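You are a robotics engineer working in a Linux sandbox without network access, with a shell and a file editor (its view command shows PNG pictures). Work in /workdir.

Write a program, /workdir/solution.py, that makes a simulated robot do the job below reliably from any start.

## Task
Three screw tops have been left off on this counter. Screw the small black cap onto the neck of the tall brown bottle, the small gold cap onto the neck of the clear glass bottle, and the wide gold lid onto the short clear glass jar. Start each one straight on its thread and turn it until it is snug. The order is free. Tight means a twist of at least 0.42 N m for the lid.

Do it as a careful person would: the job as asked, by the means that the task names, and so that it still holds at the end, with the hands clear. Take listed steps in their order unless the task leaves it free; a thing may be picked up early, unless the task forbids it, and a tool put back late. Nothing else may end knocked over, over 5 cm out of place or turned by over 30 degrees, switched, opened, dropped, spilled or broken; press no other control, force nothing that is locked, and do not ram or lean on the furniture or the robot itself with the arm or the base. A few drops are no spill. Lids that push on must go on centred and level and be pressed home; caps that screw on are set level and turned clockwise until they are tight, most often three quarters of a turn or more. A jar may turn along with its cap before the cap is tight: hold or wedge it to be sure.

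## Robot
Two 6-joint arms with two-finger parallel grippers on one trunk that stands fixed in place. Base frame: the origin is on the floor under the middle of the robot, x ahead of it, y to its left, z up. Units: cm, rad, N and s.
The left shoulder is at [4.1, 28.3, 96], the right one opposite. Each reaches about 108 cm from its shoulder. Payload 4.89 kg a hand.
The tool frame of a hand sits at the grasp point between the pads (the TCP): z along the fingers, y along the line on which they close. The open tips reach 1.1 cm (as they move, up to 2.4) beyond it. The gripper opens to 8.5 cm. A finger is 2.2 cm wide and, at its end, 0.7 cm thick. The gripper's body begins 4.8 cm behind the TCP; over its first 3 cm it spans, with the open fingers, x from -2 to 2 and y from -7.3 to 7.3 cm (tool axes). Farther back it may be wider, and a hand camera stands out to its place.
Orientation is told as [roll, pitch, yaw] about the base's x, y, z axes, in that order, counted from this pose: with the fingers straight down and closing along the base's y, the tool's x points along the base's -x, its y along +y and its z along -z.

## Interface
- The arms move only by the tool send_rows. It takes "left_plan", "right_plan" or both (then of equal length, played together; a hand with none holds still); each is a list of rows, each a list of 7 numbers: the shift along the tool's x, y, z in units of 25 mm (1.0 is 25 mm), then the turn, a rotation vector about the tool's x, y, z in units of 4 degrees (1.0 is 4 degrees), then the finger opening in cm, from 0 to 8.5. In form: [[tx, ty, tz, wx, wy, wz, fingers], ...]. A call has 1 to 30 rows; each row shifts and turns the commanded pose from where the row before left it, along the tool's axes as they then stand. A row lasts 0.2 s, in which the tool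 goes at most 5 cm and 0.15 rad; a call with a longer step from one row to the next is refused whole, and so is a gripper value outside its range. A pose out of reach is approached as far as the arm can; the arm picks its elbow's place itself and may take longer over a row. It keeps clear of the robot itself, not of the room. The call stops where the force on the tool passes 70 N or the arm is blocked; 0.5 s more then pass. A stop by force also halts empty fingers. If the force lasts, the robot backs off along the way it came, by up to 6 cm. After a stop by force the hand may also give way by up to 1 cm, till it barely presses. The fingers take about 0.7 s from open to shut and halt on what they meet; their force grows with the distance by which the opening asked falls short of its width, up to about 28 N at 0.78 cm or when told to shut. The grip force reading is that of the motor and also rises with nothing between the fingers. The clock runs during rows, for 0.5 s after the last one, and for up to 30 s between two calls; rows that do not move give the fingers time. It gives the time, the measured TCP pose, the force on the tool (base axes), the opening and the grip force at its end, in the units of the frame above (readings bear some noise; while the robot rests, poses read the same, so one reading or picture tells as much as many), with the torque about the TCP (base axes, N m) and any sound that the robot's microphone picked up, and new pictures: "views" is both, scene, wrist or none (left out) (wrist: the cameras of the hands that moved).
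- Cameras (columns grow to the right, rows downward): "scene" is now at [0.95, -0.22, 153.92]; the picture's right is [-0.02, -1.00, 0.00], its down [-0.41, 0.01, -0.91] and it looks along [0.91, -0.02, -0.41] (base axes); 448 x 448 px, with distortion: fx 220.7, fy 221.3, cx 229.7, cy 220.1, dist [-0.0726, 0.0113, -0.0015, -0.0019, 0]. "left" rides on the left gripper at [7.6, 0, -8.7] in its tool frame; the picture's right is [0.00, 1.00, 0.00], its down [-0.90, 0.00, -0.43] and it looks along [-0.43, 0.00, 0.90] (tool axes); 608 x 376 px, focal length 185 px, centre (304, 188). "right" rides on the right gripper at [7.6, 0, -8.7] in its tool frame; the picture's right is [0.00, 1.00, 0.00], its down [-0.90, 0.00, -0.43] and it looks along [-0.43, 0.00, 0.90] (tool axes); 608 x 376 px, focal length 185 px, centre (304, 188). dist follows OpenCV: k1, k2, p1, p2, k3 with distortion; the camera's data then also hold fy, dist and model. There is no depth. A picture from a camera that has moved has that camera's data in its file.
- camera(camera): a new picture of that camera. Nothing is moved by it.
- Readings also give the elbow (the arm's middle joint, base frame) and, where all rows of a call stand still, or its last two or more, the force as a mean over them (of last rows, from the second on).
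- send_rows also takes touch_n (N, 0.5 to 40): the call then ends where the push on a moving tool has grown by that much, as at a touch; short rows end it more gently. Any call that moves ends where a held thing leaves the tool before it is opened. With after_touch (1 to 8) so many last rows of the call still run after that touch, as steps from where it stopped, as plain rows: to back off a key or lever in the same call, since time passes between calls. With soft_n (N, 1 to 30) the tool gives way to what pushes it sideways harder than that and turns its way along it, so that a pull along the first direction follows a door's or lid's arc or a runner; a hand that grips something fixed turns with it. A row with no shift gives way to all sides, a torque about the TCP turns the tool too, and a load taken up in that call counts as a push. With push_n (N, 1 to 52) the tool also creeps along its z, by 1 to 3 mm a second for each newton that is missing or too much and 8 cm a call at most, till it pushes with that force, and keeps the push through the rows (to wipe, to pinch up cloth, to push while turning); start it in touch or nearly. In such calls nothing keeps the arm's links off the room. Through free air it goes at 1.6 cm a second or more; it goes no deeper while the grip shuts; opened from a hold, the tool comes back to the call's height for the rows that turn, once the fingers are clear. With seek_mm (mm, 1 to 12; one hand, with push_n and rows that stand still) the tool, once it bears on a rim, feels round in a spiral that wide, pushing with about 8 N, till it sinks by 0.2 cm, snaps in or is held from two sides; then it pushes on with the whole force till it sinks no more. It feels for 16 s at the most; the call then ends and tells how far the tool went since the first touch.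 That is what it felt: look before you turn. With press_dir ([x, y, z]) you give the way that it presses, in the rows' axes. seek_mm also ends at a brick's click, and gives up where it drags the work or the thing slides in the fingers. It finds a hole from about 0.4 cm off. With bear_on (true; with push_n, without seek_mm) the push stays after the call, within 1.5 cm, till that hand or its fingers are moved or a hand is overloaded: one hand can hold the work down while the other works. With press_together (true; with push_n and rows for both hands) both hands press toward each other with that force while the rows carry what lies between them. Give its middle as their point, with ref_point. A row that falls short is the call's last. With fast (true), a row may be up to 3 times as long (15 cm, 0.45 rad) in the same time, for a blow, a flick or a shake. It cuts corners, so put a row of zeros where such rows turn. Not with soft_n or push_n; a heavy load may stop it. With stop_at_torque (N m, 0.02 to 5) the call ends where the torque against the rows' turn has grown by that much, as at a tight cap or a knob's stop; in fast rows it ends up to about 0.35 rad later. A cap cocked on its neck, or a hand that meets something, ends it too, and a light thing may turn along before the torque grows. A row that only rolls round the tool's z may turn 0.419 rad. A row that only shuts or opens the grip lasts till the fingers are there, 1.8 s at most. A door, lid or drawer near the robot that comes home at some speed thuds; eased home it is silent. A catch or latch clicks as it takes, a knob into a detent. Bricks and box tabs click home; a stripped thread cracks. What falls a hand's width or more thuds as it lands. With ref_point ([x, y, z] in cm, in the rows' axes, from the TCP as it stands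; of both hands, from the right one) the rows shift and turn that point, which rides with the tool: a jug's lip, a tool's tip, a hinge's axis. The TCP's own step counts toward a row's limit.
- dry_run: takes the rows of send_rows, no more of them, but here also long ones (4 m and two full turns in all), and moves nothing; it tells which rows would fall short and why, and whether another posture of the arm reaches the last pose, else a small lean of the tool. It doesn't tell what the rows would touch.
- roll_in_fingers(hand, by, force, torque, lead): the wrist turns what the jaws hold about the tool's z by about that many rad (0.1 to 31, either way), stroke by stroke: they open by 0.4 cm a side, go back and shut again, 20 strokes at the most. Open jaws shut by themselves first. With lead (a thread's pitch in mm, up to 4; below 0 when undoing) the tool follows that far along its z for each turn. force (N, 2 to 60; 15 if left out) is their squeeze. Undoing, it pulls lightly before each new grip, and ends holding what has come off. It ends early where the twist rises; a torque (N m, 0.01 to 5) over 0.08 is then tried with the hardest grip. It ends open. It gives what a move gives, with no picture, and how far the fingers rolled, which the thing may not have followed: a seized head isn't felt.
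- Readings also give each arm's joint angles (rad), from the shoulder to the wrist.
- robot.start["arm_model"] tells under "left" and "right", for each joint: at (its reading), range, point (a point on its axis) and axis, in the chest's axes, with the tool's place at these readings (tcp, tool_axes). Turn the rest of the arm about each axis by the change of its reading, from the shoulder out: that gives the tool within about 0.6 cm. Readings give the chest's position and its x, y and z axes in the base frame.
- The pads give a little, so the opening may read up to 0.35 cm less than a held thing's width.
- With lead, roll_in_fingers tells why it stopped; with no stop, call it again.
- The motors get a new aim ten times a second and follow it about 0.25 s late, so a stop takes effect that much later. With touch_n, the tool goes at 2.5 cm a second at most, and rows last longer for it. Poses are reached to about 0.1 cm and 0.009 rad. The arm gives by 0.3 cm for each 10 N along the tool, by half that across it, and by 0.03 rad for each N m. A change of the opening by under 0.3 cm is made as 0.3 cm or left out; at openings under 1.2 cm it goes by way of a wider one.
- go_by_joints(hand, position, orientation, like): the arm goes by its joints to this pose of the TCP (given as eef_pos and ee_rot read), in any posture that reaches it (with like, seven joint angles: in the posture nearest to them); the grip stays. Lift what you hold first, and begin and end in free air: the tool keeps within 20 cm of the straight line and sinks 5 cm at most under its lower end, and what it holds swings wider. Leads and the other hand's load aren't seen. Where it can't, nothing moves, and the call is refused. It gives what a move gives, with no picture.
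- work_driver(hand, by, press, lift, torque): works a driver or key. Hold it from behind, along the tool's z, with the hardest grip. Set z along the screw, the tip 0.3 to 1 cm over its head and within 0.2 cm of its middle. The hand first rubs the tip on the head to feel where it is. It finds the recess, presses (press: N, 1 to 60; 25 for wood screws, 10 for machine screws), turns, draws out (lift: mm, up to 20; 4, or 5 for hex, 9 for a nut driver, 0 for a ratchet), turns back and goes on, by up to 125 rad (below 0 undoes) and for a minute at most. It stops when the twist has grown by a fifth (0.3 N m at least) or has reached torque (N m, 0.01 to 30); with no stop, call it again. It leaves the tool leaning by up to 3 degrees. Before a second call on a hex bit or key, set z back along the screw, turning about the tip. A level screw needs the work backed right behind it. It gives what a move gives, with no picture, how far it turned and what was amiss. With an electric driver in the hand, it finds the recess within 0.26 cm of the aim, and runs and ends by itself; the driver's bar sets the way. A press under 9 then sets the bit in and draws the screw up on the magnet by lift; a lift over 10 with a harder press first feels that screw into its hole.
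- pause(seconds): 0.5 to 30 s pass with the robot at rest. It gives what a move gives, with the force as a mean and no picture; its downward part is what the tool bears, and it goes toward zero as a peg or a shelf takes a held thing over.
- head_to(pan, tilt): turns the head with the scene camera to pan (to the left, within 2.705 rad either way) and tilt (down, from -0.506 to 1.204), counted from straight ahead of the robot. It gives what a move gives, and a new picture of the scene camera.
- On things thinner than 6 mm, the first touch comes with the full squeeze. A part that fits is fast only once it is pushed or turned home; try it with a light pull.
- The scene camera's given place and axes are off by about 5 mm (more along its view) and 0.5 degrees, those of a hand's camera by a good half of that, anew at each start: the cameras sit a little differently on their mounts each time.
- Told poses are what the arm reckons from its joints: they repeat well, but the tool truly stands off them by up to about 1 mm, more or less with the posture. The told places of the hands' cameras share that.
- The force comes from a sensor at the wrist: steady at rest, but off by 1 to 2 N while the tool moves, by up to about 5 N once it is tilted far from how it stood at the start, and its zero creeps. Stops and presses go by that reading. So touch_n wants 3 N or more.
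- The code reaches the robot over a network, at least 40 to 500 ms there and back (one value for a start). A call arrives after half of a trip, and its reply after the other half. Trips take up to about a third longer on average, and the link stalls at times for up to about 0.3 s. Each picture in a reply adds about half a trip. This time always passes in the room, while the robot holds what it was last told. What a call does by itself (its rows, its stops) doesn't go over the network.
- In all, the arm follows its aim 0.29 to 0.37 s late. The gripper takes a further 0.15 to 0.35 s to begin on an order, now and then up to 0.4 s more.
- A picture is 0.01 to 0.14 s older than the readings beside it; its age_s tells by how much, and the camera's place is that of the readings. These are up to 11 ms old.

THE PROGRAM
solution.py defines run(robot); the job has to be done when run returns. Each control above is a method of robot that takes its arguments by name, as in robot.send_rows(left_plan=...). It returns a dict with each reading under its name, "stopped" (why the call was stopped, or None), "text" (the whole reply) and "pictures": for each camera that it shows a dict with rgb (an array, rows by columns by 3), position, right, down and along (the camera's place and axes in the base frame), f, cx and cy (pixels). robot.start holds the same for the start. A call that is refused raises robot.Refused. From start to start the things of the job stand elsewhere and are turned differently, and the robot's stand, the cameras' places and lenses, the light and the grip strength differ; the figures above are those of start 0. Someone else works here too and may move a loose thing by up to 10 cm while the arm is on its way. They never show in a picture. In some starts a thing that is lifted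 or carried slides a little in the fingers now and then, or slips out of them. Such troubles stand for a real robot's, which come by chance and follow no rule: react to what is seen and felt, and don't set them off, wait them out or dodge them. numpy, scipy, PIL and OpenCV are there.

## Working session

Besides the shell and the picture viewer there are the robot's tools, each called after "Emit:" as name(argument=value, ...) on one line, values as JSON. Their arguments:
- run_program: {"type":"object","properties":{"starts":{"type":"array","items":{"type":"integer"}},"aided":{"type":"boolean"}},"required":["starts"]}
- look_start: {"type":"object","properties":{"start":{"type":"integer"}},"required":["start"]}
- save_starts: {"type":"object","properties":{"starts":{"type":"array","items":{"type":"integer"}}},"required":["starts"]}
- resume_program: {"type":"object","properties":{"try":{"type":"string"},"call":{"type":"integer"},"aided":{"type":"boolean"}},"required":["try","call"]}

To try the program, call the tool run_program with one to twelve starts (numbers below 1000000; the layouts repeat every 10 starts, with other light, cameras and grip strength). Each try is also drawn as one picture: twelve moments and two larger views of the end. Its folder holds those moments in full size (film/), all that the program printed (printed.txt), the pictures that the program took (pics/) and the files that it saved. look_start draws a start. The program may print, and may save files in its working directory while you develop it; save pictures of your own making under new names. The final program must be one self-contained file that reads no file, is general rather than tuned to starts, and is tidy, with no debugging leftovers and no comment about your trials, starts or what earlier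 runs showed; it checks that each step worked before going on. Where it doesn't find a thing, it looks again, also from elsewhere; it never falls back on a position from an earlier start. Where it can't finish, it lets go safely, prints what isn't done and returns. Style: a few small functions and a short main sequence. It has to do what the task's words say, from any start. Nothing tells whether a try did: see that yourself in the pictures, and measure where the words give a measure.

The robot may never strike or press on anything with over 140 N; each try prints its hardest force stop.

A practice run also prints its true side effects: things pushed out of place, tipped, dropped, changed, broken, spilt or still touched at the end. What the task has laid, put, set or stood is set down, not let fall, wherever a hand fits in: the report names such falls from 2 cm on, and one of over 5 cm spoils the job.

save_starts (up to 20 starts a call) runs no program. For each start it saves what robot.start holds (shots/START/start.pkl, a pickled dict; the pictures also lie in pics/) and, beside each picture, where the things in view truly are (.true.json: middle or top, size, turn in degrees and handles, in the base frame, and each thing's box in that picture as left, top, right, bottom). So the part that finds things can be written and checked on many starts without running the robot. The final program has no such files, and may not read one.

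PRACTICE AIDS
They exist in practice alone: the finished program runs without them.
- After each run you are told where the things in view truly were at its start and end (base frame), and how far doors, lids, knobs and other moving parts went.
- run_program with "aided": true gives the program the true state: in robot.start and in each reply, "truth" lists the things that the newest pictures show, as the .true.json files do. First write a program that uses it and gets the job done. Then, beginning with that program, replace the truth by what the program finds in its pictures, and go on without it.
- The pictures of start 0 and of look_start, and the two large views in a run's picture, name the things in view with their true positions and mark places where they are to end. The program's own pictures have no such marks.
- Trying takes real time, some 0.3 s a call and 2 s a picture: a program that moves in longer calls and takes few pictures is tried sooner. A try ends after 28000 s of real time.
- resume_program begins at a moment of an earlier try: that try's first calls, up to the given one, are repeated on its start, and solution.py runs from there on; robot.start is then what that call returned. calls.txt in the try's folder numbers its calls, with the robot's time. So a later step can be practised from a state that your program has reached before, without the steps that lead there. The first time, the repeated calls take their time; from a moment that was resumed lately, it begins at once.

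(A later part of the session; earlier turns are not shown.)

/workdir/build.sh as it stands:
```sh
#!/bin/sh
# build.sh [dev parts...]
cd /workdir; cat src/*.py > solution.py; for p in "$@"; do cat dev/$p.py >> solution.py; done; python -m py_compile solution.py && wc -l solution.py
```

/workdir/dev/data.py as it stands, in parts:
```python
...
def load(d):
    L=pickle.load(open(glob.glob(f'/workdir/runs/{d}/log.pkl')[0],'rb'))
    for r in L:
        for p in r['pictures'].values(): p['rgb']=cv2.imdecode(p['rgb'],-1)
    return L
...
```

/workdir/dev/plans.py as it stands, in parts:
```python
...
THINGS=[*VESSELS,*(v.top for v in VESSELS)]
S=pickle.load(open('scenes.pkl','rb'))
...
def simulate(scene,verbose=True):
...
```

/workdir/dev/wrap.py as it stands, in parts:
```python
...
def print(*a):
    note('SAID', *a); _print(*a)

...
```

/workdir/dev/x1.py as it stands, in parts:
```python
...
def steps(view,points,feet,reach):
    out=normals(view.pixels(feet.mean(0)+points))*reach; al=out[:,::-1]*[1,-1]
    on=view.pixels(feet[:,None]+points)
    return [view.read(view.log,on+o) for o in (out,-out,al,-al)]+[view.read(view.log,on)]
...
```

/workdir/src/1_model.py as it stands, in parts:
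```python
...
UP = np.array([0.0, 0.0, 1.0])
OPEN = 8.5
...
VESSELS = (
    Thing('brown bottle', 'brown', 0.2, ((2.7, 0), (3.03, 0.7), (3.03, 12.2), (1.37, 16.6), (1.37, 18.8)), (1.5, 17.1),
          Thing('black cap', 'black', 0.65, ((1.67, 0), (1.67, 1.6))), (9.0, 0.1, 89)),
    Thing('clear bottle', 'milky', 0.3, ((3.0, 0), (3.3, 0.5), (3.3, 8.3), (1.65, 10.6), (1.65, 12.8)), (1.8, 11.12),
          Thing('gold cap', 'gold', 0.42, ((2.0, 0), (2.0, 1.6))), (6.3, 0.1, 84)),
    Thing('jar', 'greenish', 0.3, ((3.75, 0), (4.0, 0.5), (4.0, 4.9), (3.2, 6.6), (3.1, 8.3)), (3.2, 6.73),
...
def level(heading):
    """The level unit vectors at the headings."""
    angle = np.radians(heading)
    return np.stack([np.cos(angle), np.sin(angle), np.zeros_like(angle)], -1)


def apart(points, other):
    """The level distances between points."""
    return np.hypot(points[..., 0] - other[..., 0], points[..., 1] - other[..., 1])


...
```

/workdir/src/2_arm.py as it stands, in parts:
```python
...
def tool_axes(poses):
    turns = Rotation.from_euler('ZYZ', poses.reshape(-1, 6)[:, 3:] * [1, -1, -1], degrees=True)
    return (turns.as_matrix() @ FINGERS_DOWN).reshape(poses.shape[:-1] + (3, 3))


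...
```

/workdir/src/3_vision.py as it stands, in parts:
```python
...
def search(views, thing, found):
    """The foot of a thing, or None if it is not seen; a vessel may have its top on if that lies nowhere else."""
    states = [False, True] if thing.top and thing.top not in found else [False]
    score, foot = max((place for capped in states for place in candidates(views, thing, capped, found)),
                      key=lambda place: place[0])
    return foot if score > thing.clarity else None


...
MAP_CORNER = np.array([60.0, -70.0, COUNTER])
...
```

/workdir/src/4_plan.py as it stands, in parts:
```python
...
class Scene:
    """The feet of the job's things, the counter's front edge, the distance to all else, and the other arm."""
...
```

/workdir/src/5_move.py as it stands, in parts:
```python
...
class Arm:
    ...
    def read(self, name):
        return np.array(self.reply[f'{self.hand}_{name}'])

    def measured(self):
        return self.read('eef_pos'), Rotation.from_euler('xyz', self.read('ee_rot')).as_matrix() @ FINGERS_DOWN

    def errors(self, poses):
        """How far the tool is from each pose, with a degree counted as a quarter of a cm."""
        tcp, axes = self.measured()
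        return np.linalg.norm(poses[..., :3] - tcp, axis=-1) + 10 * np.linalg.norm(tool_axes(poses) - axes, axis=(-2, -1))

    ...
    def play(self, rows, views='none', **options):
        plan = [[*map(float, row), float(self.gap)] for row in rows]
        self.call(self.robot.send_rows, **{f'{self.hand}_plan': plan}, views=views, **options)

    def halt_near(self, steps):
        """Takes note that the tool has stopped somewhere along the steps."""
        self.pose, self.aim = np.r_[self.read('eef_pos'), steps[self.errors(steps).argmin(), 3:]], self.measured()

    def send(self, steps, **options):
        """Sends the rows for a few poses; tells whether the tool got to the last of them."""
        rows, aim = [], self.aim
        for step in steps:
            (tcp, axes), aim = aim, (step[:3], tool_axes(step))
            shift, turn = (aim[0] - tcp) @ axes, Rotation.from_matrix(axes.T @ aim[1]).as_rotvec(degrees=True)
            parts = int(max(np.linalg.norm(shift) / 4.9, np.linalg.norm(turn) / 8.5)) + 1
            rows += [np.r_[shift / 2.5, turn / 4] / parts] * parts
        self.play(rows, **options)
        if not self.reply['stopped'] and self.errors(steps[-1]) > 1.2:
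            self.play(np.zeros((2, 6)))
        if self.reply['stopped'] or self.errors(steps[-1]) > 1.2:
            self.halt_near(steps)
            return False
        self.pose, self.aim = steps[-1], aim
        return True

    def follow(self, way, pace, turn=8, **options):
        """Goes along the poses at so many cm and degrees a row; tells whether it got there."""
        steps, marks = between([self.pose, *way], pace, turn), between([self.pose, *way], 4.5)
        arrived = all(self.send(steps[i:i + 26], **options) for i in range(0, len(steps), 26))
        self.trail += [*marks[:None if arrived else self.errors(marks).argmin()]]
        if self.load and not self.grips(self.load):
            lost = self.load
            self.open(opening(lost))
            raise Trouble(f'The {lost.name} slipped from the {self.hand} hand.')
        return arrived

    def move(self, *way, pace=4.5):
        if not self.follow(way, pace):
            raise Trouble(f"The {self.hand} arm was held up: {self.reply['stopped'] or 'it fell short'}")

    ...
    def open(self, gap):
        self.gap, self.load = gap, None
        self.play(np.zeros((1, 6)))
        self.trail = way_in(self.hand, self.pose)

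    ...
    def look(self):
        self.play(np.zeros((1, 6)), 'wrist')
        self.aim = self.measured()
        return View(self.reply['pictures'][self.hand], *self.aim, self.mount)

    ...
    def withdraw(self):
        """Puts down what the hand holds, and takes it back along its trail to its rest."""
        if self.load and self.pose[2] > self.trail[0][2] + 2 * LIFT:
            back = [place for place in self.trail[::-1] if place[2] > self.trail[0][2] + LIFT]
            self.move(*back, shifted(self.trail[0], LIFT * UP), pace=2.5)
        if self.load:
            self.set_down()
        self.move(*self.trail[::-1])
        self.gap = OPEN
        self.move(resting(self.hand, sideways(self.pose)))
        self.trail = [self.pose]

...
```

```bash
cd /workdir && python - <<'EOF'
p='src/5_move.py'; s=open(p).read()
old=s[s.index('    def send(self'):s.index('    def follow(self')]
new='''    def play_poses(self, steps, **options):
        rows = []
        for step in steps:
            (tcp, axes), self.aim = self.aim, (step[:3], tool_axes(step))
            shift, turn = (step[:3] - tcp) @ axes, Rotation.from_matrix(axes.T @ self.aim[1]).as_rotvec(degrees=True)
            parts = int(max(np.linalg.norm(shift) / 4.9, np.linalg.norm(turn) / 8.5)) + 1
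            rows += [np.r_[shift / 2.5, turn / 4] / parts] * parts
        self.play(rows, **options)

    def settle(self, views='none'):
        self.play(np.zeros((1, 6)), views)
        self.aim = self.measured()

    def send(self, steps, **options):
        """Goes along a few poses and makes up for drift; tells whether the tool got to the last of them."""
        self.play_poses(steps, **options)
        if not self.reply['stopped'] and 1.2 < self.errors(steps[-1]) < 5:
            self.settle()
            self.play_poses(steps[-1:], **options)
        if self.reply['stopped'] or self.errors(steps[-1]) > 1.2:
            self.halt_near(steps)
            return False
        self.pose = steps[-1]
        return True

'''
s=s.replace(old,new)
s=s.replace('''        self.play(np.zeros((1, 6)), 'wrist')
        self.aim = self.measured()
        return View''','''        self.settle('wrist')
        return View''')
s=s.replace('''        self.gap = OPEN
        self.move(resting''','''        self.gap, self.trail = OPEN, [self.pose]
        self.move(resting''')
open(p,'w').write(s)
EOF
grep -c "n=2 " runs/013_start4*/trace.txt; python - <<'EOF'
# how often was the settle step used, and how far off was the tool before it?
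import re,glob,numpy as np
for f in sorted(glob.glob('/workdir/runs/01[23]_*/trace.txt')):
    L=open(f).read().split('\n')
    for a,b in zip(L,L[1:]):
        if ' n=2 ' in b and a.split()[3]==b.split()[3] and 'touches' not in b and 'stopped' not in a:
            pa,pb=[np.array(re.search(r'\[(.*?)\]',x).group(1).split(),float) for x in (a,b)]
            print(f[-18:-10],b.split()[0],b.split()[3],np.linalg.norm(pa-pb).round(2))
EOF
```

```text
runs/013_start40/trace.txt:2
runs/013_start41/trace.txt:3
runs/013_start42/trace.txt:3
runs/013_start43/trace.txt:3
runs/013_start44/trace.txt:5
runs/013_start45/trace.txt:3
runs/013_start46/trace.txt:5
runs/013_start47/trace.txt:3
runs/013_start48/trace.txt:4
runs/013_start49/trace.txt:5
_start46 271 do_job/withdraw/move 0.03
_start49 133 do_job/carry/move 2.02
_start49 188 do_job/carry/move 1.64
```

```bash
cd /workdir && sed -n '129,136p;186,190p' runs/013_start49/trace.txt | cut -c1-200; grep JOB runs/013_start49/notes.txt
```

```text
129 284.5 l take/creep/touches n=1 [76.83 27.05 94.87] F[ 1.8 -2.   2.2] T[0.15 0.36 0.16] g8.52 
130 288.5 l take/creep/touches n=16 [83.6  24.58 92.39] F[ 1.3 -1.3  1.6] T[0.1  0.27 0.1 ] g8.52 
131 290.5 l do_job/take/shut n=1 [83.59 24.58 92.41] F[ 1.4 -1.4  2.1] T[0.11 0.3  0.09] g7.92 
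132 296.4 l do_job/carry/move n=26 [81.15  0.92 93.34] F[ 1.8 -1.5  1. ] T[0.15 0.39 0.06] g7.92 
133 297.6 l do_job/carry/move n=2 [80.64 -1.03 93.35] F[ 1.7 -1.1  0.5] T[0.12 0.32 0.02] g7.92 
134 299.4 l carry/set_down/touches n=9 [80.66 -1.03 92.39] F[ 2.1 -1.4  3. ] T[0.12 0.35 0.03] g7.92 stopped in row 6 (left hand): the force on the tool changed by as much as was asked; the commanded 
135 300.6 l carry/set_down/touches n=6 [80.65 -1.01 92.4 ] F[ 1.3 -2.   3.5] T[0.22 0.35 0.1 ] g7.92 stopped in row 3 (left hand): the force on the tool changed by as much as was asked; the commanded 
136 302.0 l carry/set_down/open n=1 [80.65 -1.01 92.41] F[ 1.6 -1.4  2.5] T[0.17 0.36 0.07] g8.52 
186 401.7 r do_job/withdraw/move n=24 [ 60.53 -40.27 119.95] F[ 0.1  0.3 -0.4] T[-0.01  0.04  0.  ] g8.52 
187 407.7 l do_job/carry/move n=26 [84.32 22.94 93.39] F[ 1.9 -2.   0.7] T[0.16 0.33 0.14] g7.92 
188 408.8 l do_job/carry/move n=2 [83.86 24.51 93.41] F[ 2.7 -1.6  0.4] T[0.14 0.32 0.06] g7.92 
189 410.7 l carry/set_down/touches n=9 [83.9  24.51 92.42] F[ 2.3 -1.4  2.9] T[0.1  0.37 0.05] g7.92 stopped in row 6 (left hand): the force on the tool changed by as much as was asked; the commanded 
190 411.9 l carry/set_down/touches n=6 [83.87 24.54 92.42] F[ 2.  -1.7  2.7] T[0.1  0.32 0.1 ] g7.92 stopped in row 3 (left hand): the force on the tool changed by as much as was asked; the commanded 
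[26 c18 #5] JOB 11 left clear bottle a=0/-35 [91. -7.]->[ 82. -15.]
[203 c107 #19] JOB 25 right gold lid a=0/0 [81. -2.]->[ 82. -15.]; left jar a=-20/-25 [84. 24.]->[81. -1.]
[444 c210 #35] JOB 20 right brown bottle a=20/25 [97.  8.]->[77.  3.]
[625 c299 #49] JOB None
```

```bash
cd /workdir && cat dev/plans.py dev/draw.py; for i in 0 1 2 3 4 5 6 7 8 9; do grep -m1 SURVEY runs/013_start4$i/notes.txt | cut -d' ' -f5- ; done
```

```text
from data import *
G=src('1','2','3','4'); globals().update(G)
THINGS=[*VESSELS,*(v.top for v in VESSELS)]
S=pickle.load(open('scenes.pkl','rb'))
def rs(r): return f"{r.hand[0]} {r.thing.name} a={r.angles[0]:.0f}/{r.angles[-1]:.0f} {r.path[0][:2].round(0)}->{r.path[-1][:2].round(0)} n={len(r.path)} c={r.cost:.1f}"
def simulate(scene,verbose=True):
    homes={v:scene.feet[v] for v in VESSELS}; todo=list(VESSELS); worst=0; moves=0
    while todo:
        t0=time.time(); job=choose_job(scene,todo,Counter())
        if not job:
            if verbose: print('   NO JOB',[v.name for v in todo])
            return None
        for r in job.clearing: scene=scene.after(r); moves+=1
        c,way=plan_fetch(scene,job.route)
        v=job.route.thing; scene=scene.without(v.top); todo.remove(v); back=1
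        worst=max(worst,job.cost)
        if verbose: print(f'   {job.cost:.1f} [{time.time()-t0:.0f}s]',rs(job.route),f'fetch {c:.1f} roll {way[-1][5]:.0f} z {way[0][2]:.0f} wr {way[0][5]:.0f}','' if back else 'NOBACK',''.join('\n        first '+rs(r) for r in job.clearing))
    for _ in range(3):
        for v in VESSELS:
            if apart(scene.feet[v],homes[v])>3.5:
                r=cheapest(plan_return(scene,h,v,homes[v]) for h in SIDE)
                if r:
                    scene=scene.after(r)
                    if verbose: print('   return',rs(r))
    if any(apart(scene.feet[v],homes[v])>3.5 for v in VESSELS):
        if verbose: print('   NOT HOME')
        return None
    return worst,moves
if __name__=='__main__':
    for k in map(int,sys.argv[1]):
        f,edge,cl=S[k]; print('layout',k)
        simulate(Scene({t:f[t.name] for t in THINGS},edge,cl))
import plans
from plans import *
from PIL import Image
K=4
def px(p): return (int((60-p[1])*K),int((112-p[0])*K))
def draw(scene,r,way=None):
    h=(scene.clutter<0).sum(2)
    g=np.uint8(255-np.minimum(h,12)*14)[52::-1,130:10:-1]
    im=np.dstack([cv2.resize(g,None,fx=K,fy=K,interpolation=0)]*3); im=np.vstack([im,np.full((6*K,im.shape[1],3),255,np.uint8)]).copy()
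    cv2.line(im,px((scene.edge,60)),px((scene.edge,-60)),(0,0,0))
    for t,f in scene.feet.items(): cv2.circle(im,px(f),int(t.radius*K),{'b':(150,70,0),'c':(100,150,255),'j':(0,170,0),'g':(220,180,0)}[t.name[0]] if t.name!='black cap' else (0,0,0),-1)
    for p,c in ((r.poses[0],(255,0,0)),(r.poses[-1],(200,0,200))):
        for s in body(r.hand,p,opening(r.thing))[:(13 if r.thing.top else 8)]: cv2.circle(im,px(s),int(s[3]*K),c,1)
    for f in r.path: cv2.circle(im,px(f),1,(255,0,0),-1)
    cv2.circle(im,px(r.path[-1]),int(r.thing.radius*K),(200,0,200),2)
    if way is not None:
        for s in body(OTHER[r.hand],way[-1],opening(r.thing.top))[[0,2,4,6,13,15]]: cv2.circle(im,px(s),int(s[3]*K),(0,150,150),1)
    cv2.putText(im,rs(r),(2,12),0,.4,(0,0,200))
    return im
def run(scene):
    ims=[]; homes={v:scene.feet[v] for v in VESSELS}; todo=list(VESSELS)
    while todo:
        job=choose_job(scene,todo,Counter())
        if not job: ims.append(draw(scene,Route('left',todo[0],scene.feet[todo[0]][None],np.zeros(1),999))); break
        for r in job.clearing: ims.append(draw(scene,r)); scene=scene.after(r)
        c,way=plan_fetch(scene,job.route); ims.append(draw(scene,job.route,way))
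        v=job.route.thing; scene=scene.without(v.top); todo.remove(v)
    return ims
def sheet(ims):
    while len(ims)%3: ims.append(ims[0]*0)
    Image.fromarray(np.vstack([np.hstack(ims[i:i+3]) for i in range(0,len(ims),3)])).save('m.png')
if __name__=='__main__':
    ims=[]
    for k in map(int,sys.argv[1]):
        f,edge,cl=S[k]; ims+=run(Scene({t:f[t.name] for t in THINGS},edge,cl))
    sheet(ims)
72.5 gold lid [80.8  3. ](0.2) gold cap [ 81.8 -23. ](0.2) black cap [81.9 18. ](0.1) brown bottle [94.4 10. ](0.6) clear bottle [ 82.1 -14.8](0.1) jar [84.2 29.4](0.1)
72.5 gold lid [80.9 -2. ](0.1) gold cap [ 81.8 -28. ](0.2) black cap [81.9 13. ](0.1) brown bottle [92.2 12.2](0.1) clear bottle [ 83. -18.](0.1) jar [79.4 26.5](0.0)
73.5 gold lid [81.1  2.9](0.2) gold cap [ 82. -23.](0.1) black cap [82.  17.8](0.2) brown bottle [96.6  1.7](0.3) clear bottle [ 80.6 -13.2](0.1) jar [85.6 27.7](0.1)
73.5 gold lid [81.   3.1](0.1) gold cap [ 82. -23.](0.0) black cap [82. 18.](0.1) brown bottle [102.3   1. ](0.7) clear bottle [ 80.4 -10.6](0.0) jar [78.1 29.8](0.1)
68.5 gold lid [76.1 -7. ](0.1) gold cap [ 77.2 -33.1](0.2) black cap [77.  8.](0.1) brown bottle [72.  17.6](0.1) clear bottle [ 86.4 -21. ](0.1) jar [83.1 20.3](0.1)
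73.5 gold lid [81. -7.](0.1) gold cap [ 82. -33.](0.1) black cap [82.  8.](0.1) brown bottle [98.9  3.1](0.3) clear bottle [ 78.6 -42.2](0.0) jar [85.9 18.7](0.1)
77.5 gold lid [85.9 -6.9](0.2) gold cap [ 86.6 -33. ](0.4) black cap [86.8  8. ](0.2) brown bottle [ 96.3 -13.8](0.5) clear bottle [ 82.  -22.3](0.3) jar [94.3 18.1](0.1)
68.5 gold lid [76.  -1.7](0.3) gold cap [ 77.  -27.8](0.2) black cap [76.9 13.1](0.2) brown bottle [88.1  8.8](0.2) clear bottle [ 79.5 -14. ](0.2) jar [81.5 22.4](0.1)
72.5 gold lid [80.8 -2.1](0.2) gold cap [ 81.8 -28. ](0.2) black cap [81.8 12.9](0.2) brown bottle [95.3 -8.8](0.3) clear bottle [ 82.8 -14.8](0.2) jar [83.8 24.5](0.2)
73.5 gold lid [80.9 -2. ](0.1) gold cap [ 82. -28.](0.1) black cap [82. 13.](0.1) brown bottle [96.6  7.7](0.2) clear bottle [91.2 -7.1](0.1) jar [83.9 24.3](0.1)
```

```bash
cd /workdir/dev && cat > stress.py <<'EOF'
from plans import *
def layout(seed):
    rng=np.random.default_rng(seed); k=seed%10
    f,edge,cl=S[k]; off=np.r_[f['gold lid'][:2]-[81,3],0]
    feet={v.top:f[v.top.name] for v in VESSELS}
    def ok(t,p):
        if p[0]<72.8+off[0]+t.radius+0.7 or p[0]>105+off[0]: return False
        if any(apart(p,q)<t.radius+o.radius+1 for o,q in feet.items() if o is not t): return False
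        return ndimage.map_coordinates(cl,(p+2*UP-MAP_CORNER)[:,None],order=1,mode='nearest')[0]>t.radius+1
    for v,mid,sd in zip(VESSELS,((95,9),(82,-15),(84,29)),((8,11),(6,9),(5,5))):
        while True:
            p=np.r_[mid+rng.normal(0,sd),88]+off
            if ok(v,p): feet[v]=p; break
    if rng.random()<.3:
        t=THINGS[rng.integers(6)]
        for _ in range(100):
            p=feet[t]+level(rng.uniform(0,360))*rng.uniform(6,10)
            if ok(t,p): feet[t]=p; break
    return Scene({t:feet[t] for t in THINGS},edge,cl)
if __name__=='__main__':
    for seed in (range(int(sys.argv[1]),int(sys.argv[2])) if ',' not in sys.argv[1] else map(int,sys.argv[1].strip(',').split(','))):
        s=layout(seed); t0=time.time()
        print('seed',seed,' '.join(f'{t.name}{f[:2].round(0)}' for t,f in s.feet.items()))
        print('RESULT',seed,simulate(s),round(time.time()-t0),flush=True)
EOF
cd /workdir && ./build.sh wrap && python -c "import solution" && cd dev && (OMP_NUM_THREADS=1 nohup nice python stress.py 0 200 > stress.out 2>&1 &) ; sleep 60; cat stress.out
```

```text
1170 solution.py
seed 0 brown bottle[96.  8.] clear bottle[ 86. -14.] jar[81. 31.] black cap[82. 18.] gold cap[ 82. -23.] gold lid[81.  3.]
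   2.8 [2s] l clear bottle a=-35/-35 [ 86. -14.]->[ 81. -11.] n=4 c=1.5 fetch 1.2 roll -135 z 106 wr -132  
   17.3 [6s] r brown bottle a=30/30 [96.  8.]->[80.  8.] n=12 c=6.8 fetch 3.3 roll 120 z 112 wr 134  
        first l gold lid a=15/15 [81.  3.]->[80. -3.] n=5 c=3.1
   30.6 [7s] l jar a=-15/-20 [81. 31.]->[78.  5.] n=19 c=24.7 fetch 5.9 roll 90 z 101 wr -136  
RESULT 0 (np.float64(30.586124121792054), 1) 14
seed 1 brown bottle[98. 13.] clear bottle[ 87. -16.] jar[81. 27.] black cap[82. 13.] gold cap[ 82. -28.] gold lid[81. -2.]
   2.8 [2s] l clear bottle a=-35/-35 [ 87. -16.]->[ 81. -16.] n=5 c=1.5 fetch 1.3 roll -150 z 106 wr -136  
   25.8 [25s] r jar a=45/45 [81. 27.]->[80. 25.] n=2 c=2.9 fetch 6.9 roll 0 z 112 wr 132  
        first l gold lid a=0/0 [81. -2.]->[88.  8.] n=8 c=12.0
   30.0 [6s] l brown bottle a=-10/-30 [98. 13.]->[78. -9.] n=20 c=7.5 fetch 5.2 roll -90 z 112 wr -135  
        first l black cap a=-135/-135 [82. 13.]->[78.  4.] n=7 c=2.3
        first l black cap a=-75/-75 [78.  4.]->[79.  6.] n=2 c=6.9
RESULT 1 (np.float64(29.988530596628795), 3) 33
```

Emit:
run_program(starts=[50,51,52,53,54,55,56,57,58,59,60,66], aided=true)

```text
start 50: the program ran to its end; ended at 770 s after 374 calls; force stops 0; side effects: none; picture: runs/014_start50/film.png
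truly, at the start (base frame, cm): almond oil bottle middle [94.7, 9.5, 97.4], turned 118.0 degrees; gift bottle middle [82.1, -14.8, 94.4], turned -129.0 degrees; empty salt jar middle [84.3, 29.4, 92.1], turned -104.0 degrees
truly, at the end (base frame, cm): almond oil bottle middle [94.8, 9.4, 97.4], turned 119.0 degrees; gift bottle middle [82.2, -14.8, 94.4], turned -132.0 degrees; empty salt jar middle [84.8, 29.3, 92.1], turned -105.0 degrees; lid middle [84.8, 29.3, 95.9], turned -88.0 degrees; lid middle [82.2, -14.8, 100.4], turned 105.0 degrees; salt scoop middle [82.0, 52.0, 90.1], turned -90.0 degrees; stirring stick middle [80.0, -62.0, 88.4], turned -90.0 degrees
truly, parts that move: lotion keg pump slides from 0 (shut) to 25 (open) mm: -0 at the start, -0 to -0 on the way, -0 at the end; essence drawer slides from 0 (shut) to 360 (open) mm: 0 at the start, 0 to 0 on the way, 0 at the end; mould drawer slides from 0 (shut) to 360 (open) mm: 0 at the start, 0 to 0 on the way, 0 at the end
The clear bottle is not where it was.
The black cap is tight on the brown bottle.
The gold cap is tight on the clear bottle.
The gold lid is tight on the jar.

start 51: the program ran to its end; ended at 591 s after 298 calls; force stops 0; side effects: none; picture: runs/014_start51/film.png
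truly, at the start (base frame, cm): almond oil bottle middle [92.3, 12.3, 97.4], turned 65.0 degrees; gift bottle middle [83.1, -18.0, 94.4], turned 112.0 degrees; empty salt jar middle [79.4, 26.5, 92.1], turned 162.0 degrees
truly, at the end (base frame, cm): almond oil bottle middle [92.5, 12.2, 97.4], turned 70.0 degrees; gift bottle middle [83.2, -18.1, 94.4], turned 112.0 degrees; empty salt jar middle [79.6, 26.6, 92.1], turned 167.0 degrees; lid middle [79.6, 26.6, 95.9], turned 153.0 degrees; lid middle [83.2, -18.1, 100.4], turned 108.0 degrees; salt scoop middle [82.0, 47.0, 90.1], turned -90.0 degrees; lid middle [92.5, 12.2, 106.4], turned 113.0 degrees
truly, parts that move: lotion keg pump slides from 0 (shut) to 25 (open) mm: -0 at the start, -0 to -0 on the way, -0 at the end; essence drawer slides from 0 (shut) to 360 (open) mm: 0 at the start, 0 to 0 on the way, 0 at the end; mould drawer slides from 0 (shut) to 360 (open) mm: 0 at the start, 0 to 0 on the way, 0 at the end
The black cap is tight on the brown bottle.
The gold cap is tight on the clear bottle.
The gold lid is tight on the jar.

start 52: the program ran to its end; ended at 616 s after 296 calls; force stops 0; side effects: none; picture: runs/014_start52/film.png
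truly, at the start (base frame, cm): almond oil bottle middle [96.9, 1.8, 97.4], turned -100.0 degrees; gift bottle middle [80.6, -13.1, 94.4], turned 171.0 degrees; empty salt jar middle [85.6, 27.8, 92.1], turned 33.0 degrees
truly, at the end (base frame, cm): almond oil bottle middle [96.9, 1.4, 97.4], turned -97.0 degrees; gift bottle middle [80.6, -13.3, 94.4], turned 169.0 degrees; empty salt jar middle [85.8, 27.6, 92.1], turned 29.0 degrees; lid middle [85.8, 27.6, 95.9], turned -26.0 degrees; lid middle [80.6, -13.3, 100.4], turned 108.0 degrees; salt scoop middle [82.0, 52.0, 90.1], turned -90.0 degrees; stirring stick middle [80.0, -62.0, 88.4], turned -90.0 degrees
truly, parts that move: lotion keg pump slides from 0 (shut) to 25 (open) mm: -0 at the start, -0 to -0 on the way, -0 at the end; essence drawer slides from 0 (shut) to 360 (open) mm: 0 at the start, 0 to 0 on the way, 0 at the end; mould drawer slides from 0 (shut) to 360 (open) mm: 0 at the start, 0 to 0 on the way, 0 at the end
The black cap is tight on the brown bottle.
The gold cap is tight on the clear bottle.
The gold lid is tight on the jar.

start 53: the program ran to its end; ended at 716 s after 354 calls; force stops 0; side effects: none; picture: runs/014_start53/film.png
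truly, at the start (base frame, cm): almond oil bottle middle [101.9, 0.4, 97.4], turned 8.0 degrees; gift bottle middle [80.4, -10.6, 94.4], turned 149.0 degrees; empty salt jar middle [78.1, 29.7, 92.1], turned 106.0 degrees
truly, at the end (base frame, cm): almond oil bottle middle [101.9, 0.2, 97.4], turned 5.0 degrees; gift bottle middle [80.5, -10.7, 94.4], turned 152.0 degrees; empty salt jar middle [78.1, 29.7, 92.1], turned 105.0 degrees; lid middle [78.1, 29.7, 95.9], turned 134.0 degrees; salt scoop middle [82.0, 52.0, 90.1], turned -90.0 degrees; lid middle [80.5, -10.7, 100.4], turned 105.0 degrees; stirring stick middle [80.0, -62.0, 88.4], turned -90.0 degrees
truly, parts that move: lotion keg pump slides from 0 (shut) to 25 (open) mm: -0 at the start, -0 to -0 on the way, -0 at the end; essence drawer slides from 0 (shut) to 360 (open) mm: 0 at the start, 0 to 0 on the way, 0 at the end; mould drawer slides from 0 (shut) to 360 (open) mm: 0 at the start, 0 to 0 on the way, 0 at the end
The clear bottle is not where it was.
The black cap is tight on the brown bottle.
The gold cap is tight on the clear bottle.
The gold lid is tight on the jar.

start 54: the program ran to its end; ended at 754 s after 335 calls; force stops 0; side effects: none; picture: runs/014_start54/film.png
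truly, at the start (base frame, cm): almond oil bottle middle [71.9, 17.7, 97.4], turned 178.0 degrees; gift bottle middle [86.3, -20.9, 94.4], turned 35.0 degrees; empty salt jar middle [83.0, 20.4, 92.1], turned -166.0 degrees
truly, at the end (base frame, cm): almond oil bottle middle [73.2, 18.2, 97.4], turned 169.0 degrees; gift bottle middle [86.5, -20.9, 94.4], turned 40.0 degrees; empty salt jar middle [83.2, 20.4, 92.1], turned -166.0 degrees; lid middle [73.2, 18.2, 106.4], turned -173.0 degrees; salt scoop middle [77.0, 42.0, 90.1], turned -90.0 degrees; lid middle [86.5, -20.9, 100.4], turned 144.0 degrees; lid middle [83.2, 20.4, 95.9], turned 136.0 degrees; mixing cup middle [93.8, -36.0, 92.0], turned 0.0 degrees
truly, parts that move: lotion keg pump slides from 0 (shut) to 25 (open) mm: -0 at the start, -0 to -0 on the way, -0 at the end; essence drawer slides from 0 (shut) to 360 (open) mm: 0 at the start, 0 to 0 on the way, 0 at the end; mould drawer slides from 0 (shut) to 360 (open) mm: 0 at the start, 0 to 0 on the way, 0 at the end
The black cap is tight on the brown bottle.
The gold cap is tight on the clear bottle.
The gold lid is tight on the jar.

start 55: the program ran to its end; ended at 768 s after 344 calls; force stops 0; side effects: none; picture: runs/014_start55/film.png
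truly, at the start (base frame, cm): almond oil bottle middle [99.1, 2.9, 97.4], turned 176.0 degrees; gift bottle middle [78.6, -42.2, 94.4], turned 29.0 degrees; empty salt jar middle [85.8, 18.8, 92.1], turned -117.0 degrees
truly, at the end (base frame, cm): almond oil bottle middle [99.1, 2.9, 97.4], turned 176.0 degrees; gift bottle middle [78.0, -42.1, 94.4], turned 29.0 degrees; empty salt jar middle [86.2, 18.7, 92.1], turned -117.0 degrees; lid middle [78.0, -42.1, 100.4], turned -1.0 degrees; salt scoop middle [82.0, 42.0, 90.1], turned -90.0 degrees; lid middle [86.2, 18.7, 95.9], turned 95.0 degrees
truly, parts that move: lotion keg pump slides from 0 (shut) to 25 (open) mm: -0 at the start, -0 to -0 on the way, -0 at the end; essence drawer slides from 0 (shut) to 360 (open) mm: 0 at the start, 0 to 0 on the way, 0 at the end; mould drawer slides from 0 (shut) to 360 (open) mm: 0 at the start, 0 to 0 on the way, 0 at the end
The black cap is tight on the brown bottle.
The gold cap is tight on the clear bottle.
The gold lid is tight on the jar.

start 56: the program ran to its end; ended at 719 s after 360 calls; force stops 0; side effects: none; picture: runs/014_start56/film.png
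truly, at the start (base frame, cm): almond oil bottle middle [96.8, -13.9, 97.4], turned -62.0 degrees; gift bottle middle [82.3, -22.2, 94.4], turned 97.0 degrees; empty salt jar middle [94.4, 18.1, 92.1], turned 159.0 degrees
truly, at the end (base frame, cm): almond oil bottle middle [96.9, -13.9, 97.4], turned -63.0 degrees; gift bottle middle [82.5, -22.2, 94.4], turned 97.0 degrees; empty salt jar middle [94.5, 18.0, 92.1], turned 159.0 degrees; lid middle [82.5, -22.2, 100.4], turned 93.0 degrees; salt scoop middle [87.0, 42.0, 90.1], turned -90.0 degrees
truly, parts that move: lotion keg pump slides from 0 (shut) to 25 (open) mm: -0 at the start, -0 to -0 on the way, -0 at the end; essence drawer slides from 0 (shut) to 360 (open) mm: 0 at the start, 0 to 0 on the way, 0 at the end; mould drawer slides from 0 (shut) to 360 (open) mm: 0 at the start, 0 to 0 on the way, 0 at the end
The black cap is tight on the brown bottle.
The gold cap is tight on the clear bottle.
The gold lid is tight on the jar.

start 57: the program ran to its end; ended at 627 s after 293 calls; force stops 0; side effects: none; picture: runs/014_start57/film.png
truly, at the start (base frame, cm): almond oil bottle middle [88.3, 8.7, 97.4], turned 90.0 degrees; gift bottle middle [79.5, -14.2, 94.4], turned -114.0 degrees; empty salt jar middle [81.6, 22.3, 92.1], turned -48.0 degrees
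truly, at the end (base frame, cm): almond oil bottle middle [87.0, 8.1, 97.4], turned 71.0 degrees; gift bottle middle [79.5, -14.2, 94.4], turned -114.0 degrees; empty salt jar middle [82.0, 22.1, 92.1], turned -44.0 degrees; salt scoop middle [77.0, 47.0, 90.1], turned -90.0 degrees; lid middle [82.0, 22.1, 95.9], turned 33.0 degrees; lid middle [79.5, -14.2, 100.4], turned 141.0 degrees; lid middle [87.0, 8.1, 106.4], turned 4.0 degrees; stirring stick middle [75.0, -67.0, 88.4], turned -90.0 degrees
truly, parts that move: lotion keg pump slides from 0 (shut) to 25 (open) mm: -0 at the start, -0 to -0 on the way, -0 at the end; essence drawer slides from 0 (shut) to 360 (open) mm: 0 at the start, 0 to 0 on the way, 0 at the end; mould drawer slides from 0 (shut) to 360 (open) mm: 0 at the start, 0 to 0 on the way, 0 at the end
The black cap is tight on the brown bottle.
The gold cap is tight on the clear bottle.
The gold lid is tight on the jar.

start 58: the program ran to its end; ended at 842 s after 362 calls; force stops 0; side effects: none; picture: runs/014_start58/film.png
truly, at the start (base frame, cm): almond oil bottle middle [95.6, -8.7, 97.4], turned 62.0 degrees; gift bottle middle [83.0, -14.7, 94.4], turned 50.0 degrees; empty salt jar middle [83.9, 24.6, 92.1], turned 3.0 degrees
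truly, at the end (base frame, cm): almond oil bottle middle [95.7, -8.3, 97.4], turned 65.0 degrees; gift bottle middle [83.3, -14.6, 94.4], turned 41.0 degrees; empty salt jar middle [83.9, 24.7, 92.1], turned 3.0 degrees; lid middle [83.9, 24.7, 95.9], turned -10.0 degrees; salt scoop middle [82.0, 47.0, 90.1], turned -90.0 degrees; lid middle [83.3, -14.6, 100.4], turned 125.0 degrees
truly, parts that move: lotion keg pump slides from 0 (shut) to 25 (open) mm: -0 at the start, -0 to -0 on the way, -0 at the end; essence drawer slides from 0 (shut) to 360 (open) mm: 0 at the start, 0 to 0 on the way, 0 at the end; mould drawer slides from 0 (shut) to 360 (open) mm: 0 at the start, 0 to 0 on the way, 0 at the end
The clear bottle is not where it was.
The black cap is tight on the brown bottle.
The gold cap is tight on the clear bottle.
The gold lid is tight on the jar.

start 59: the program ran to its end; ended at 692 s after 302 calls; force stops 0; side effects: none; picture: runs/014_start59/film.png
truly, at the start (base frame, cm): almond oil bottle middle [96.8, 7.6, 97.4], turned 164.0 degrees; gift bottle middle [91.2, -7.2, 94.4], turned -117.0 degrees; empty salt jar middle [84.0, 24.3, 92.1], turned -46.0 degrees
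truly, at the end (base frame, cm): almond oil bottle middle [96.8, 7.6, 97.4], turned 161.0 degrees; gift bottle middle [91.4, -7.1, 94.4], turned -112.0 degrees; empty salt jar middle [84.2, 24.4, 92.1], turned -44.0 degrees; lid middle [84.2, 24.4, 95.9], turned 95.0 degrees; salt scoop middle [82.0, 47.0, 90.1], turned -90.0 degrees
truly, parts that move: lotion keg pump slides from 0 (shut) to 25 (open) mm: -0 at the start, -0 to -0 on the way, -0 at the end; essence drawer slides from 0 (shut) to 360 (open) mm: 0 at the start, 0 to 0 on the way, 0 at the end; mould drawer slides from 0 (shut) to 360 (open) mm: 0 at the start, 0 to 0 on the way, 0 at the end
The black cap is tight on the brown bottle.
The gold cap is tight on the clear bottle.
The gold lid is tight on the jar.

start 60: the program ran to its end; ended at 614 s after 296 calls; force stops 0; side effects: none; picture: runs/014_start60/film.png
truly, at the start (base frame, cm): almond oil bottle middle [94.7, 9.5, 97.4], turned 118.0 degrees; gift bottle middle [82.1, -14.8, 94.4], turned -129.0 degrees; empty salt jar middle [84.3, 29.4, 92.1], turned -104.0 degrees
truly, at the end (base frame, cm): almond oil bottle middle [94.8, 9.4, 97.4], turned 117.0 degrees; gift bottle middle [82.2, -14.9, 94.4], turned -130.0 degrees; empty salt jar middle [84.3, 29.3, 92.1], turned -104.0 degrees; lid middle [84.3, 29.3, 95.9], turned 125.0 degrees; lid middle [82.2, -14.9, 100.4], turned 104.0 degrees; salt scoop middle [82.0, 52.0, 90.1], turned -90.0 degrees; stirring stick middle [80.0, -62.0, 88.4], turned -90.0 degrees
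truly, parts that move: lotion keg pump slides from 0 (shut) to 25 (open) mm: -0 at the start, -0 to -0 on the way, -0 at the end; essence drawer slides from 0 (shut) to 360 (open) mm: 0 at the start, 0 to 0 on the way, 0 at the end; mould drawer slides from 0 (shut) to 360 (open) mm: 0 at the start, 0 to 0 on the way, 0 at the end
The black cap is tight on the brown bottle.
The gold cap is tight on the clear bottle.
The gold lid is tight on the jar.

start 66: the program ran to its end; ended at 766 s after 366 calls; force stops 0; side effects: none; picture: runs/014_start66/film.png
truly, at the start (base frame, cm): almond oil bottle middle [96.8, -13.9, 97.4], turned -62.0 degrees; gift bottle middle [82.3, -22.2, 94.4], turned 97.0 degrees; empty salt jar middle [94.4, 18.1, 92.1], turned 159.0 degrees
truly, at the end (base frame, cm): almond oil bottle middle [96.7, -13.6, 97.4], turned -45.0 degrees; gift bottle middle [82.3, -22.1, 94.4], turned 98.0 degrees; empty salt jar middle [94.7, 17.9, 92.1], turned 164.0 degrees; lid middle [82.3, -22.1, 100.4], turned 138.0 degrees; salt scoop middle [87.0, 42.0, 90.1], turned -90.0 degrees
truly, parts that move: lotion keg pump slides from 0 (shut) to 25 (open) mm: -0 at the start, -0 to -0 on the way, -0 at the end; essence drawer slides from 0 (shut) to 360 (open) mm: 0 at the start, 0 to 0 on the way, 0 at the end; mould drawer slides from 0 (shut) to 360 (open) mm: 0 at the start, 0 to 0 on the way, 0 at the end
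The black cap is tight on the brown bottle.
The gold cap is tight on the clear bottle.
The gold lid is tight on the jar.
```

```bash
cd /workdir; grep "STOP\|TEXT\|SAID\|CRASH" runs/014_*/notes.txt | grep -v "is tight" | cut -c1-220; echo; grep -h "bound\|twist" runs/014_*/notes.txt | cut -d' ' -f4- | sort | uniq -c | sort -k2 | awk '{printf "%s; ", $0}' | tr -s ' '; echo; grep -h " see " runs/014_*/notes.txt | sed 's/.*see //' | awk '{for(i=1;i<=NF;i++) if($i=="err") print $(i-1), $1,$2,$3,$4}' | sort -n | head -12; grep -h "over seat" runs/014_*/notes.txt | sed 's/.*over seat//' | awk '{print $1}' | sort -n | tr '\n' ' '; grep RESULT dev/stress.out | wc -l; grep "RESULT.*None" dev/stress.out
```

```text
runs/014_start50/notes.txt:[49 c25 #8] SAID The clear bottle is not where it was.
runs/014_start53/notes.txt:[51 c25 #8] SAID The clear bottle is not where it was.
runs/014_start53/notes.txt:[161 c79 #21] TEXT ['the right tool went since the first touch: [0.14, -0.02, -0.92]']
runs/014_start53/notes.txt:[547 c264 #51] TEXT ['the left tool went since the first touch: [-0.08, -0.16, -0.91]']
runs/014_start54/notes.txt:[117 c51 #12] TEXT ['the right tool went since the first touch: [0.02, -0.1, -0.94]']
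runs/014_start54/notes.txt:[572 c247 #43] TEXT ['the right tool went since the first touch: [0.15, -0.17, -0.77]']
runs/014_start57/notes.txt:[104 c48 #12] TEXT ['the right tool went since the first touch: [-0.15, 0.08, -0.94]']
runs/014_start58/notes.txt:[59 c25 #8] SAID The clear bottle is not where it was.
runs/014_start59/notes.txt:[581 c245 #42] TEXT ['the left tool went since the first touch: [-0.01, -0.18, -0.94]']
runs/014_start66/notes.txt:[375 c174 #32] TEXT ['the left tool went since the first touch: [0.18, 0.1, -0.92]']

 5 bound at 246.67; 31 bound at 253.33; 1 twist 0.56 at 10.0; 1 twist 0.56 at 10.33; 2 twist 0.56 at 11.0; 2 twist 0.56 at 9.5; 1 twist 0.57 at 11.17; 1 twist 0.57 at 11.83; 1 twist 0.57 at 12.5; 1 twist 0.57 at 14.33; 1 twist 0.57 at 8.0; 2 twist 0.57 at 9.5; 1 twist 0.58 at 10.0; 1 twist 0.58 at 10.67; 1 twist 0.58 at 11.0; 2 twist 0.58 at 12.17; 1 twist 0.58 at 12.5; 1 twist 0.58 at 12.67; 1 twist 0.58 at 12.83; 4 twist 0.58 at 9.5; 1 twist 0.59 at 10.33; 1 twist 0.59 at 11.17; 1 twist 0.59 at 11.5; 1 twist 0.59 at 11.67; 1 twist 0.59 at 12.83; 1 twist 0.59 at 13.5; 1 twist 0.59 at 13.83; 1 twist 0.6 at 11.0; 1 twist 0.6 at 11.17; 1 twist 0.61 at 9.5; 1 twist 0.63 at 13.0; 
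-0.02 look clear bottle [
0.01 look clear bottle [
0.01 look clear bottle [
0.36 look jar capped [82.29
0.37 look jar capped [74.37
0.38 look jar capped [75.45
0.38 look jar capped [81.19
0.39 look brown bottle [
0.39 look jar capped [81.17
0.39 look jar capped [81.49
0.4 look brown bottle [95.53
0.4 look jar capped [77.95
-0.34 -0.1 -0.06 -0.04 -0.03 -0.02 -0.01 -0.01 0.0 0.01 0.02 0.02 0.03 0.03 0.03 0.03 0.05 0.06 0.06 0.07 0.07 0.08 0.08 0.09 0.1 0.11 0.12 0.12 0.13 0.13 0.15 0.15 0.17 0.18 0.18 0.2 0.87 0.87 0.95 0.96 1.03 1.08 1.1 76
RESULT 11 None 19
RESULT 19 None 28
RESULT 42 None 10
RESULT 61 None 23
RESULT 62 None 15
RESULT 69 None 23
```

```bash
cd /workdir/dev && cat > yaw.py <<'EOF'
import pickle,sys,numpy as np
np.set_printoptions(precision=1,suppress=True,linewidth=200)
L=pickle.load(open(f'/workdir/runs/{sys.argv[1]}/log.pkl','rb')); name=sys.argv[2]; last=None
for k,r in enumerate(L):
    t=r['true'].get(name)
    if t is not None and (last is None or np.abs(t-last).max()>.15):
        print(k,r['from'][-2],t,{h:(c[0],c[1][3].round(0)) for h,c in r['ctx'].items()}); last=t
EOF
python yaw.py 014_start57 "brown bottle"; python yaw.py 014_start66 "brown bottle"; grep "JOB\|brown bottle  \|brown bottle cap" ../runs/014_start57/notes.txt ../runs/014_start66/notes.txt | cut -c1-200 | grep -v SURVEY
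```

```text
0 look [88.3  8.7 88.   0.  90. ] {'left': (None, np.float64(0.0)), 'right': (None, np.float64(0.0))}
25 look [74.5  2.4 88.   0.  90. ] {'left': (None, np.float64(-20.0)), 'right': ('brown bottle', np.float64(25.0))}
30 look [87.   8.1 88.   0.  71. ] {'left': (None, np.float64(0.0)), 'right': (None, np.float64(0.0))}
0 look [ 96.8 -13.9  88.    0.  -62. ] {'left': (None, np.float64(0.0)), 'right': (None, np.float64(0.0))}
28 look [ 82.3  15.9  88.    0.  -47. ] {'left': (None, np.float64(-9.0)), 'right': ('brown bottle', np.float64(35.0))}
29 look [ 82.3  15.9  88.    0.  -46. ] {'left': (None, np.float64(-9.0)), 'right': ('brown bottle', np.float64(35.0))}
34 look [ 96.7 -13.6  88.    0.  -45. ] {'left': (None, np.float64(0.0)), 'right': (None, np.float64(0.0))}
../runs/014_start57/notes.txt:[27 c18 #5] JOB 1 left clear bottle a=-35/-35 [ 80. -14.]->[ 80. -14.]
../runs/014_start57/notes.txt:[204 c102 #19] JOB 16 right gold lid a=90/90 [76. -2.]->[83. -5.]; right brown bottle a=25/25 [88.  8.]->[75.  2.]
../runs/014_start57/notes.txt:[263 c119 #22] see look brown bottle  [88.39  8.79] 0.56 err [0.09 0.09] 
../runs/014_start57/notes.txt:[268 c121 #23] see look brown bottle  [88.35  8.75] 0.64 err [0.05 0.05] 
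../runs/014_start57/notes.txt:[274 c123 #24] see look brown bottle  [88.35  8.75] 0.75 err [0.05 0.05] 
../runs/014_start57/notes.txt:[299 c134 #25] see look brown bottle  [74.55  2.45] 0.62 err [0.05 0.05] 
../runs/014_start57/notes.txt:[337 c152 #29] see look brown bottle capped [74.51  2.45] 0.58 err [0.01 0.05] [ 74.6   2.4 105.9   0.  -79. ]
../runs/014_start57/notes.txt:[436 c204 #35] JOB 11 left jar a=-20/-20 [82. 22.]->[74. 10.]
../runs/014_start57/notes.txt:[627 c293 #49] JOB None
../runs/014_start66/notes.txt:[27 c18 #5] JOB 3 left clear bottle a=-40/-40 [ 82. -22.]->[ 84. -21.]
../runs/014_start66/notes.txt:[204 c106 #19] JOB 37 left black cap a=-30/-30 [87.  8.]->[82. 29.]; right clear bottle a=0/0 [ 82. -22.]->[ 87. -36.]; right brown bottle a=30/35 [ 97. -14.]->[83. 16.]
../runs/014_start66/notes.txt:[293 c138 #25] see look brown bottle  [ 97.03 -13.93] 0.47 err [ 0.23 -0.03] 
../runs/014_start66/notes.txt:[299 c140 #26] see look brown bottle  [ 97.03 -13.97] 0.54 err [ 0.23 -0.07] 
../runs/014_start66/notes.txt:[304 c142 #27] see look brown bottle  [ 97.07 -13.93] 0.63 err [ 0.27 -0.03] 
../runs/014_start66/notes.txt:[333 c154 #28] see look brown bottle  [82.23 15.93] 0.59 err [-0.07  0.03] 
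../runs/014_start66/notes.txt:[339 c158 #29] see look brown bottle  [82.25 15.91] 0.57 err [-0.05  0.01] 
../runs/014_start66/notes.txt:[379 c177 #33] see look brown bottle capped [82.13 15.87] 0.59 err [-0.17 -0.13] [ 82.3  15.9 105.8   0.  -26. ]
../runs/014_start66/notes.txt:[480 c230 #39] JOB 18 right gold lid a=45/45 [86. -7.]->[ 84. -21.]; left jar a=-20/-30 [94. 18.]->[84. -8.]
../runs/014_start66/notes.txt:[696 c333 #55] JOB None
../runs/014_start66/notes.txt:[766 c366 #64] JOB None
```

```bash
cd /workdir/dev && python - <<'EOF'
import re
t=open('stress.out').read().split('seed ')[1:]
for b in t:
    if 'None' in b: print('seed',b)
import numpy as np
w=[float(m) for m in re.findall(r'float64\((.*?)\)',''.join(t))]
print(np.percentile(w,[10,50,75,90,100]))
c=[float(m) for m in re.findall(r' c=([\d.]+)',''.join(t))]; print(len(c),np.percentile(c,[10,50,75,90,95,100]))
c=[float(m) for m in re.findall(r'fetch ([\d.]+)',''.join(t))]; print(np.percentile(c,[10,50,75,90,95,100]))
EOF
```

```text
seed 11 brown bottle[105.  -2.] clear bottle[ 85. -21.] jar[91. 16.] black cap[82. 13.] gold cap[ 82. -28.] gold lid[81. -2.]
   2.6 [2s] l clear bottle a=-35/-35 [ 85. -21.]->[ 81. -16.] n=4 c=1.6 fetch 1.1 roll -135 z 106 wr -136  
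   23.6 [17s] l jar a=-20/-25 [91. 16.]->[80. -2.] n=15 c=8.5 fetch 2.8 roll -90 z 101 wr -136  
        first r gold lid a=90/90 [81. -2.]->[ 78. -14.] n=9 c=8.3
   NO JOB ['brown bottle']
RESULT 11 None 19

seed 19 brown bottle[92. 15.] clear bottle[ 86. -33.] jar[87. 21.] black cap[82. 13.] gold cap[ 82. -28.] gold lid[81. -2.]
   35.2 [19s] r brown bottle a=35/35 [92. 15.]->[80. 16.] n=9 c=2.9 fetch 4.2 roll -120 z 112 wr 136  
        first l jar a=-10/-10 [87. 21.]->[82. 27.] n=5 c=5.9
        first l black cap a=-60/-60 [82. 13.]->[85.  6.] n=7 c=8.2
   16.8 [7s] l jar a=-10/-25 [82. 27.]->[81. -1.] n=23 c=7.8 fetch 2.0 roll -150 z 101 wr -136  
        first r gold lid a=90/90 [81. -2.]->[ 82. -16.] n=10 c=3.1
   NO JOB ['clear bottle']
RESULT 19 None 28

seed 42 brown bottle[97. -2.] clear bottle[87. -7.] jar[85. 27.] black cap[82. 18.] gold cap[ 82. -23.] gold lid[90.  1.]
   2.9 [1s] l clear bottle a=-30/-30 [87. -7.]->[ 81. -10.] n=5 c=1.7 fetch 1.2 roll -150 z 106 wr -136  
   23.5 [7s] r brown bottle a=25/30 [97. -2.]->[78.  8.] n=22 c=8.0 fetch 2.8 roll 135 z 112 wr 134  
        first r clear bottle a=10/10 [87. -7.]->[ 84. -26.] n=14 c=2.7
   NO JOB ['jar']
RESULT 42 None 10

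seed 61 brown bottle[90. -8.] clear bottle[ 88. -30.] jar[88. 19.] black cap[82. 13.] gold cap[ 82. -28.] gold lid[81. -2.]
   16.5 [12s] r brown bottle a=30/30 [90. -8.]->[77.  4.] n=16 c=12.2 fetch 4.3 roll 150 z 112 wr 132  
   15.8 [8s] l jar a=-25/-25 [88. 19.]->[79.  1.] n=13 c=4.8 fetch 2.0 roll -105 z 101 wr -133  
        first r gold lid a=0/0 [81. -2.]->[ 80. -14.] n=9 c=5.0
   NO JOB ['clear bottle']
RESULT 61 None 23

seed 62 brown bottle[87. -7.] clear bottle[ 86. -28.] jar[78. 28.] black cap[82. 18.] gold cap[ 82. -23.] gold lid[81.  3.]
   13.7 [12s] r jar a=45/45 [78. 28.]->[80. 26.] n=2 c=2.9 fetch 1.8 roll 150 z 101 wr 133  
        first l gold lid a=15/15 [81.  3.]->[88. 14.] n=8 c=5.0
   7.2 [1s] r brown bottle a=30/30 [87. -7.]->[78.  8.] n=11 c=4.4 fetch 2.8 roll 105 z 112 wr 134  
   NO JOB ['clear bottle']
RESULT 62 None 15

seed 69 brown bottle[101.   8.] clear bottle[ 88. -25.] jar[84. 22.] black cap[82. 13.] gold cap[ 82. -28.] gold lid[81. -2.]
   19.9 [12s] l jar a=-20/-25 [84. 22.]->[81. -2.] n=20 c=10.5 fetch 1.7 roll -60 z 101 wr -136  
        first r gold lid a=45/45 [81. -2.]->[ 82. -14.] n=9 c=3.7
   30.2 [10s] l brown bottle a=-10/-35 [101.   8.]->[ 80. -15.] n=21 c=7.1 fetch 5.0 roll -105 z 112 wr -135  
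        first l black cap a=-120/-120 [82. 13.]->[79.  7.] n=5 c=3.1
        first l black cap a=-60/-60 [79.  7.]->[82.  1.] n=5 c=7.0
   NO JOB ['clear bottle']
RESULT 69 None 23

seed 76 brown bottle[95. 18.] clear bottle[ 93. -20.] jar[92. 26.] black cap[87.  8.] gold cap[ 87. -33.] gold lid[88. -1.]
   93.8 [23s] r clear bottle a=30/30 [ 93. -20.]->[81.  4.] n=17 c=57.3 fetch 3.1 roll 120 z 106 wr 132  
        first r gold cap a=-15/-15 [ 87. -33.]->[81. -6.] n=19 c=10.8
        first l gold cap a=-15/-15 [81. -6.]->[82. 16.] n=16 c=14.5
   NO JOB ['brown bottle', 'jar']
RESULT 76 None 31

[15.66883046 30.05758006 39.05748301 49.460068   58.76668215]
436 [ 1.5   5.6   8.75 13.55 18.75 57.3 ]
[ 1.1   2.2   3.95  5.1   5.69 10.6 ]
```

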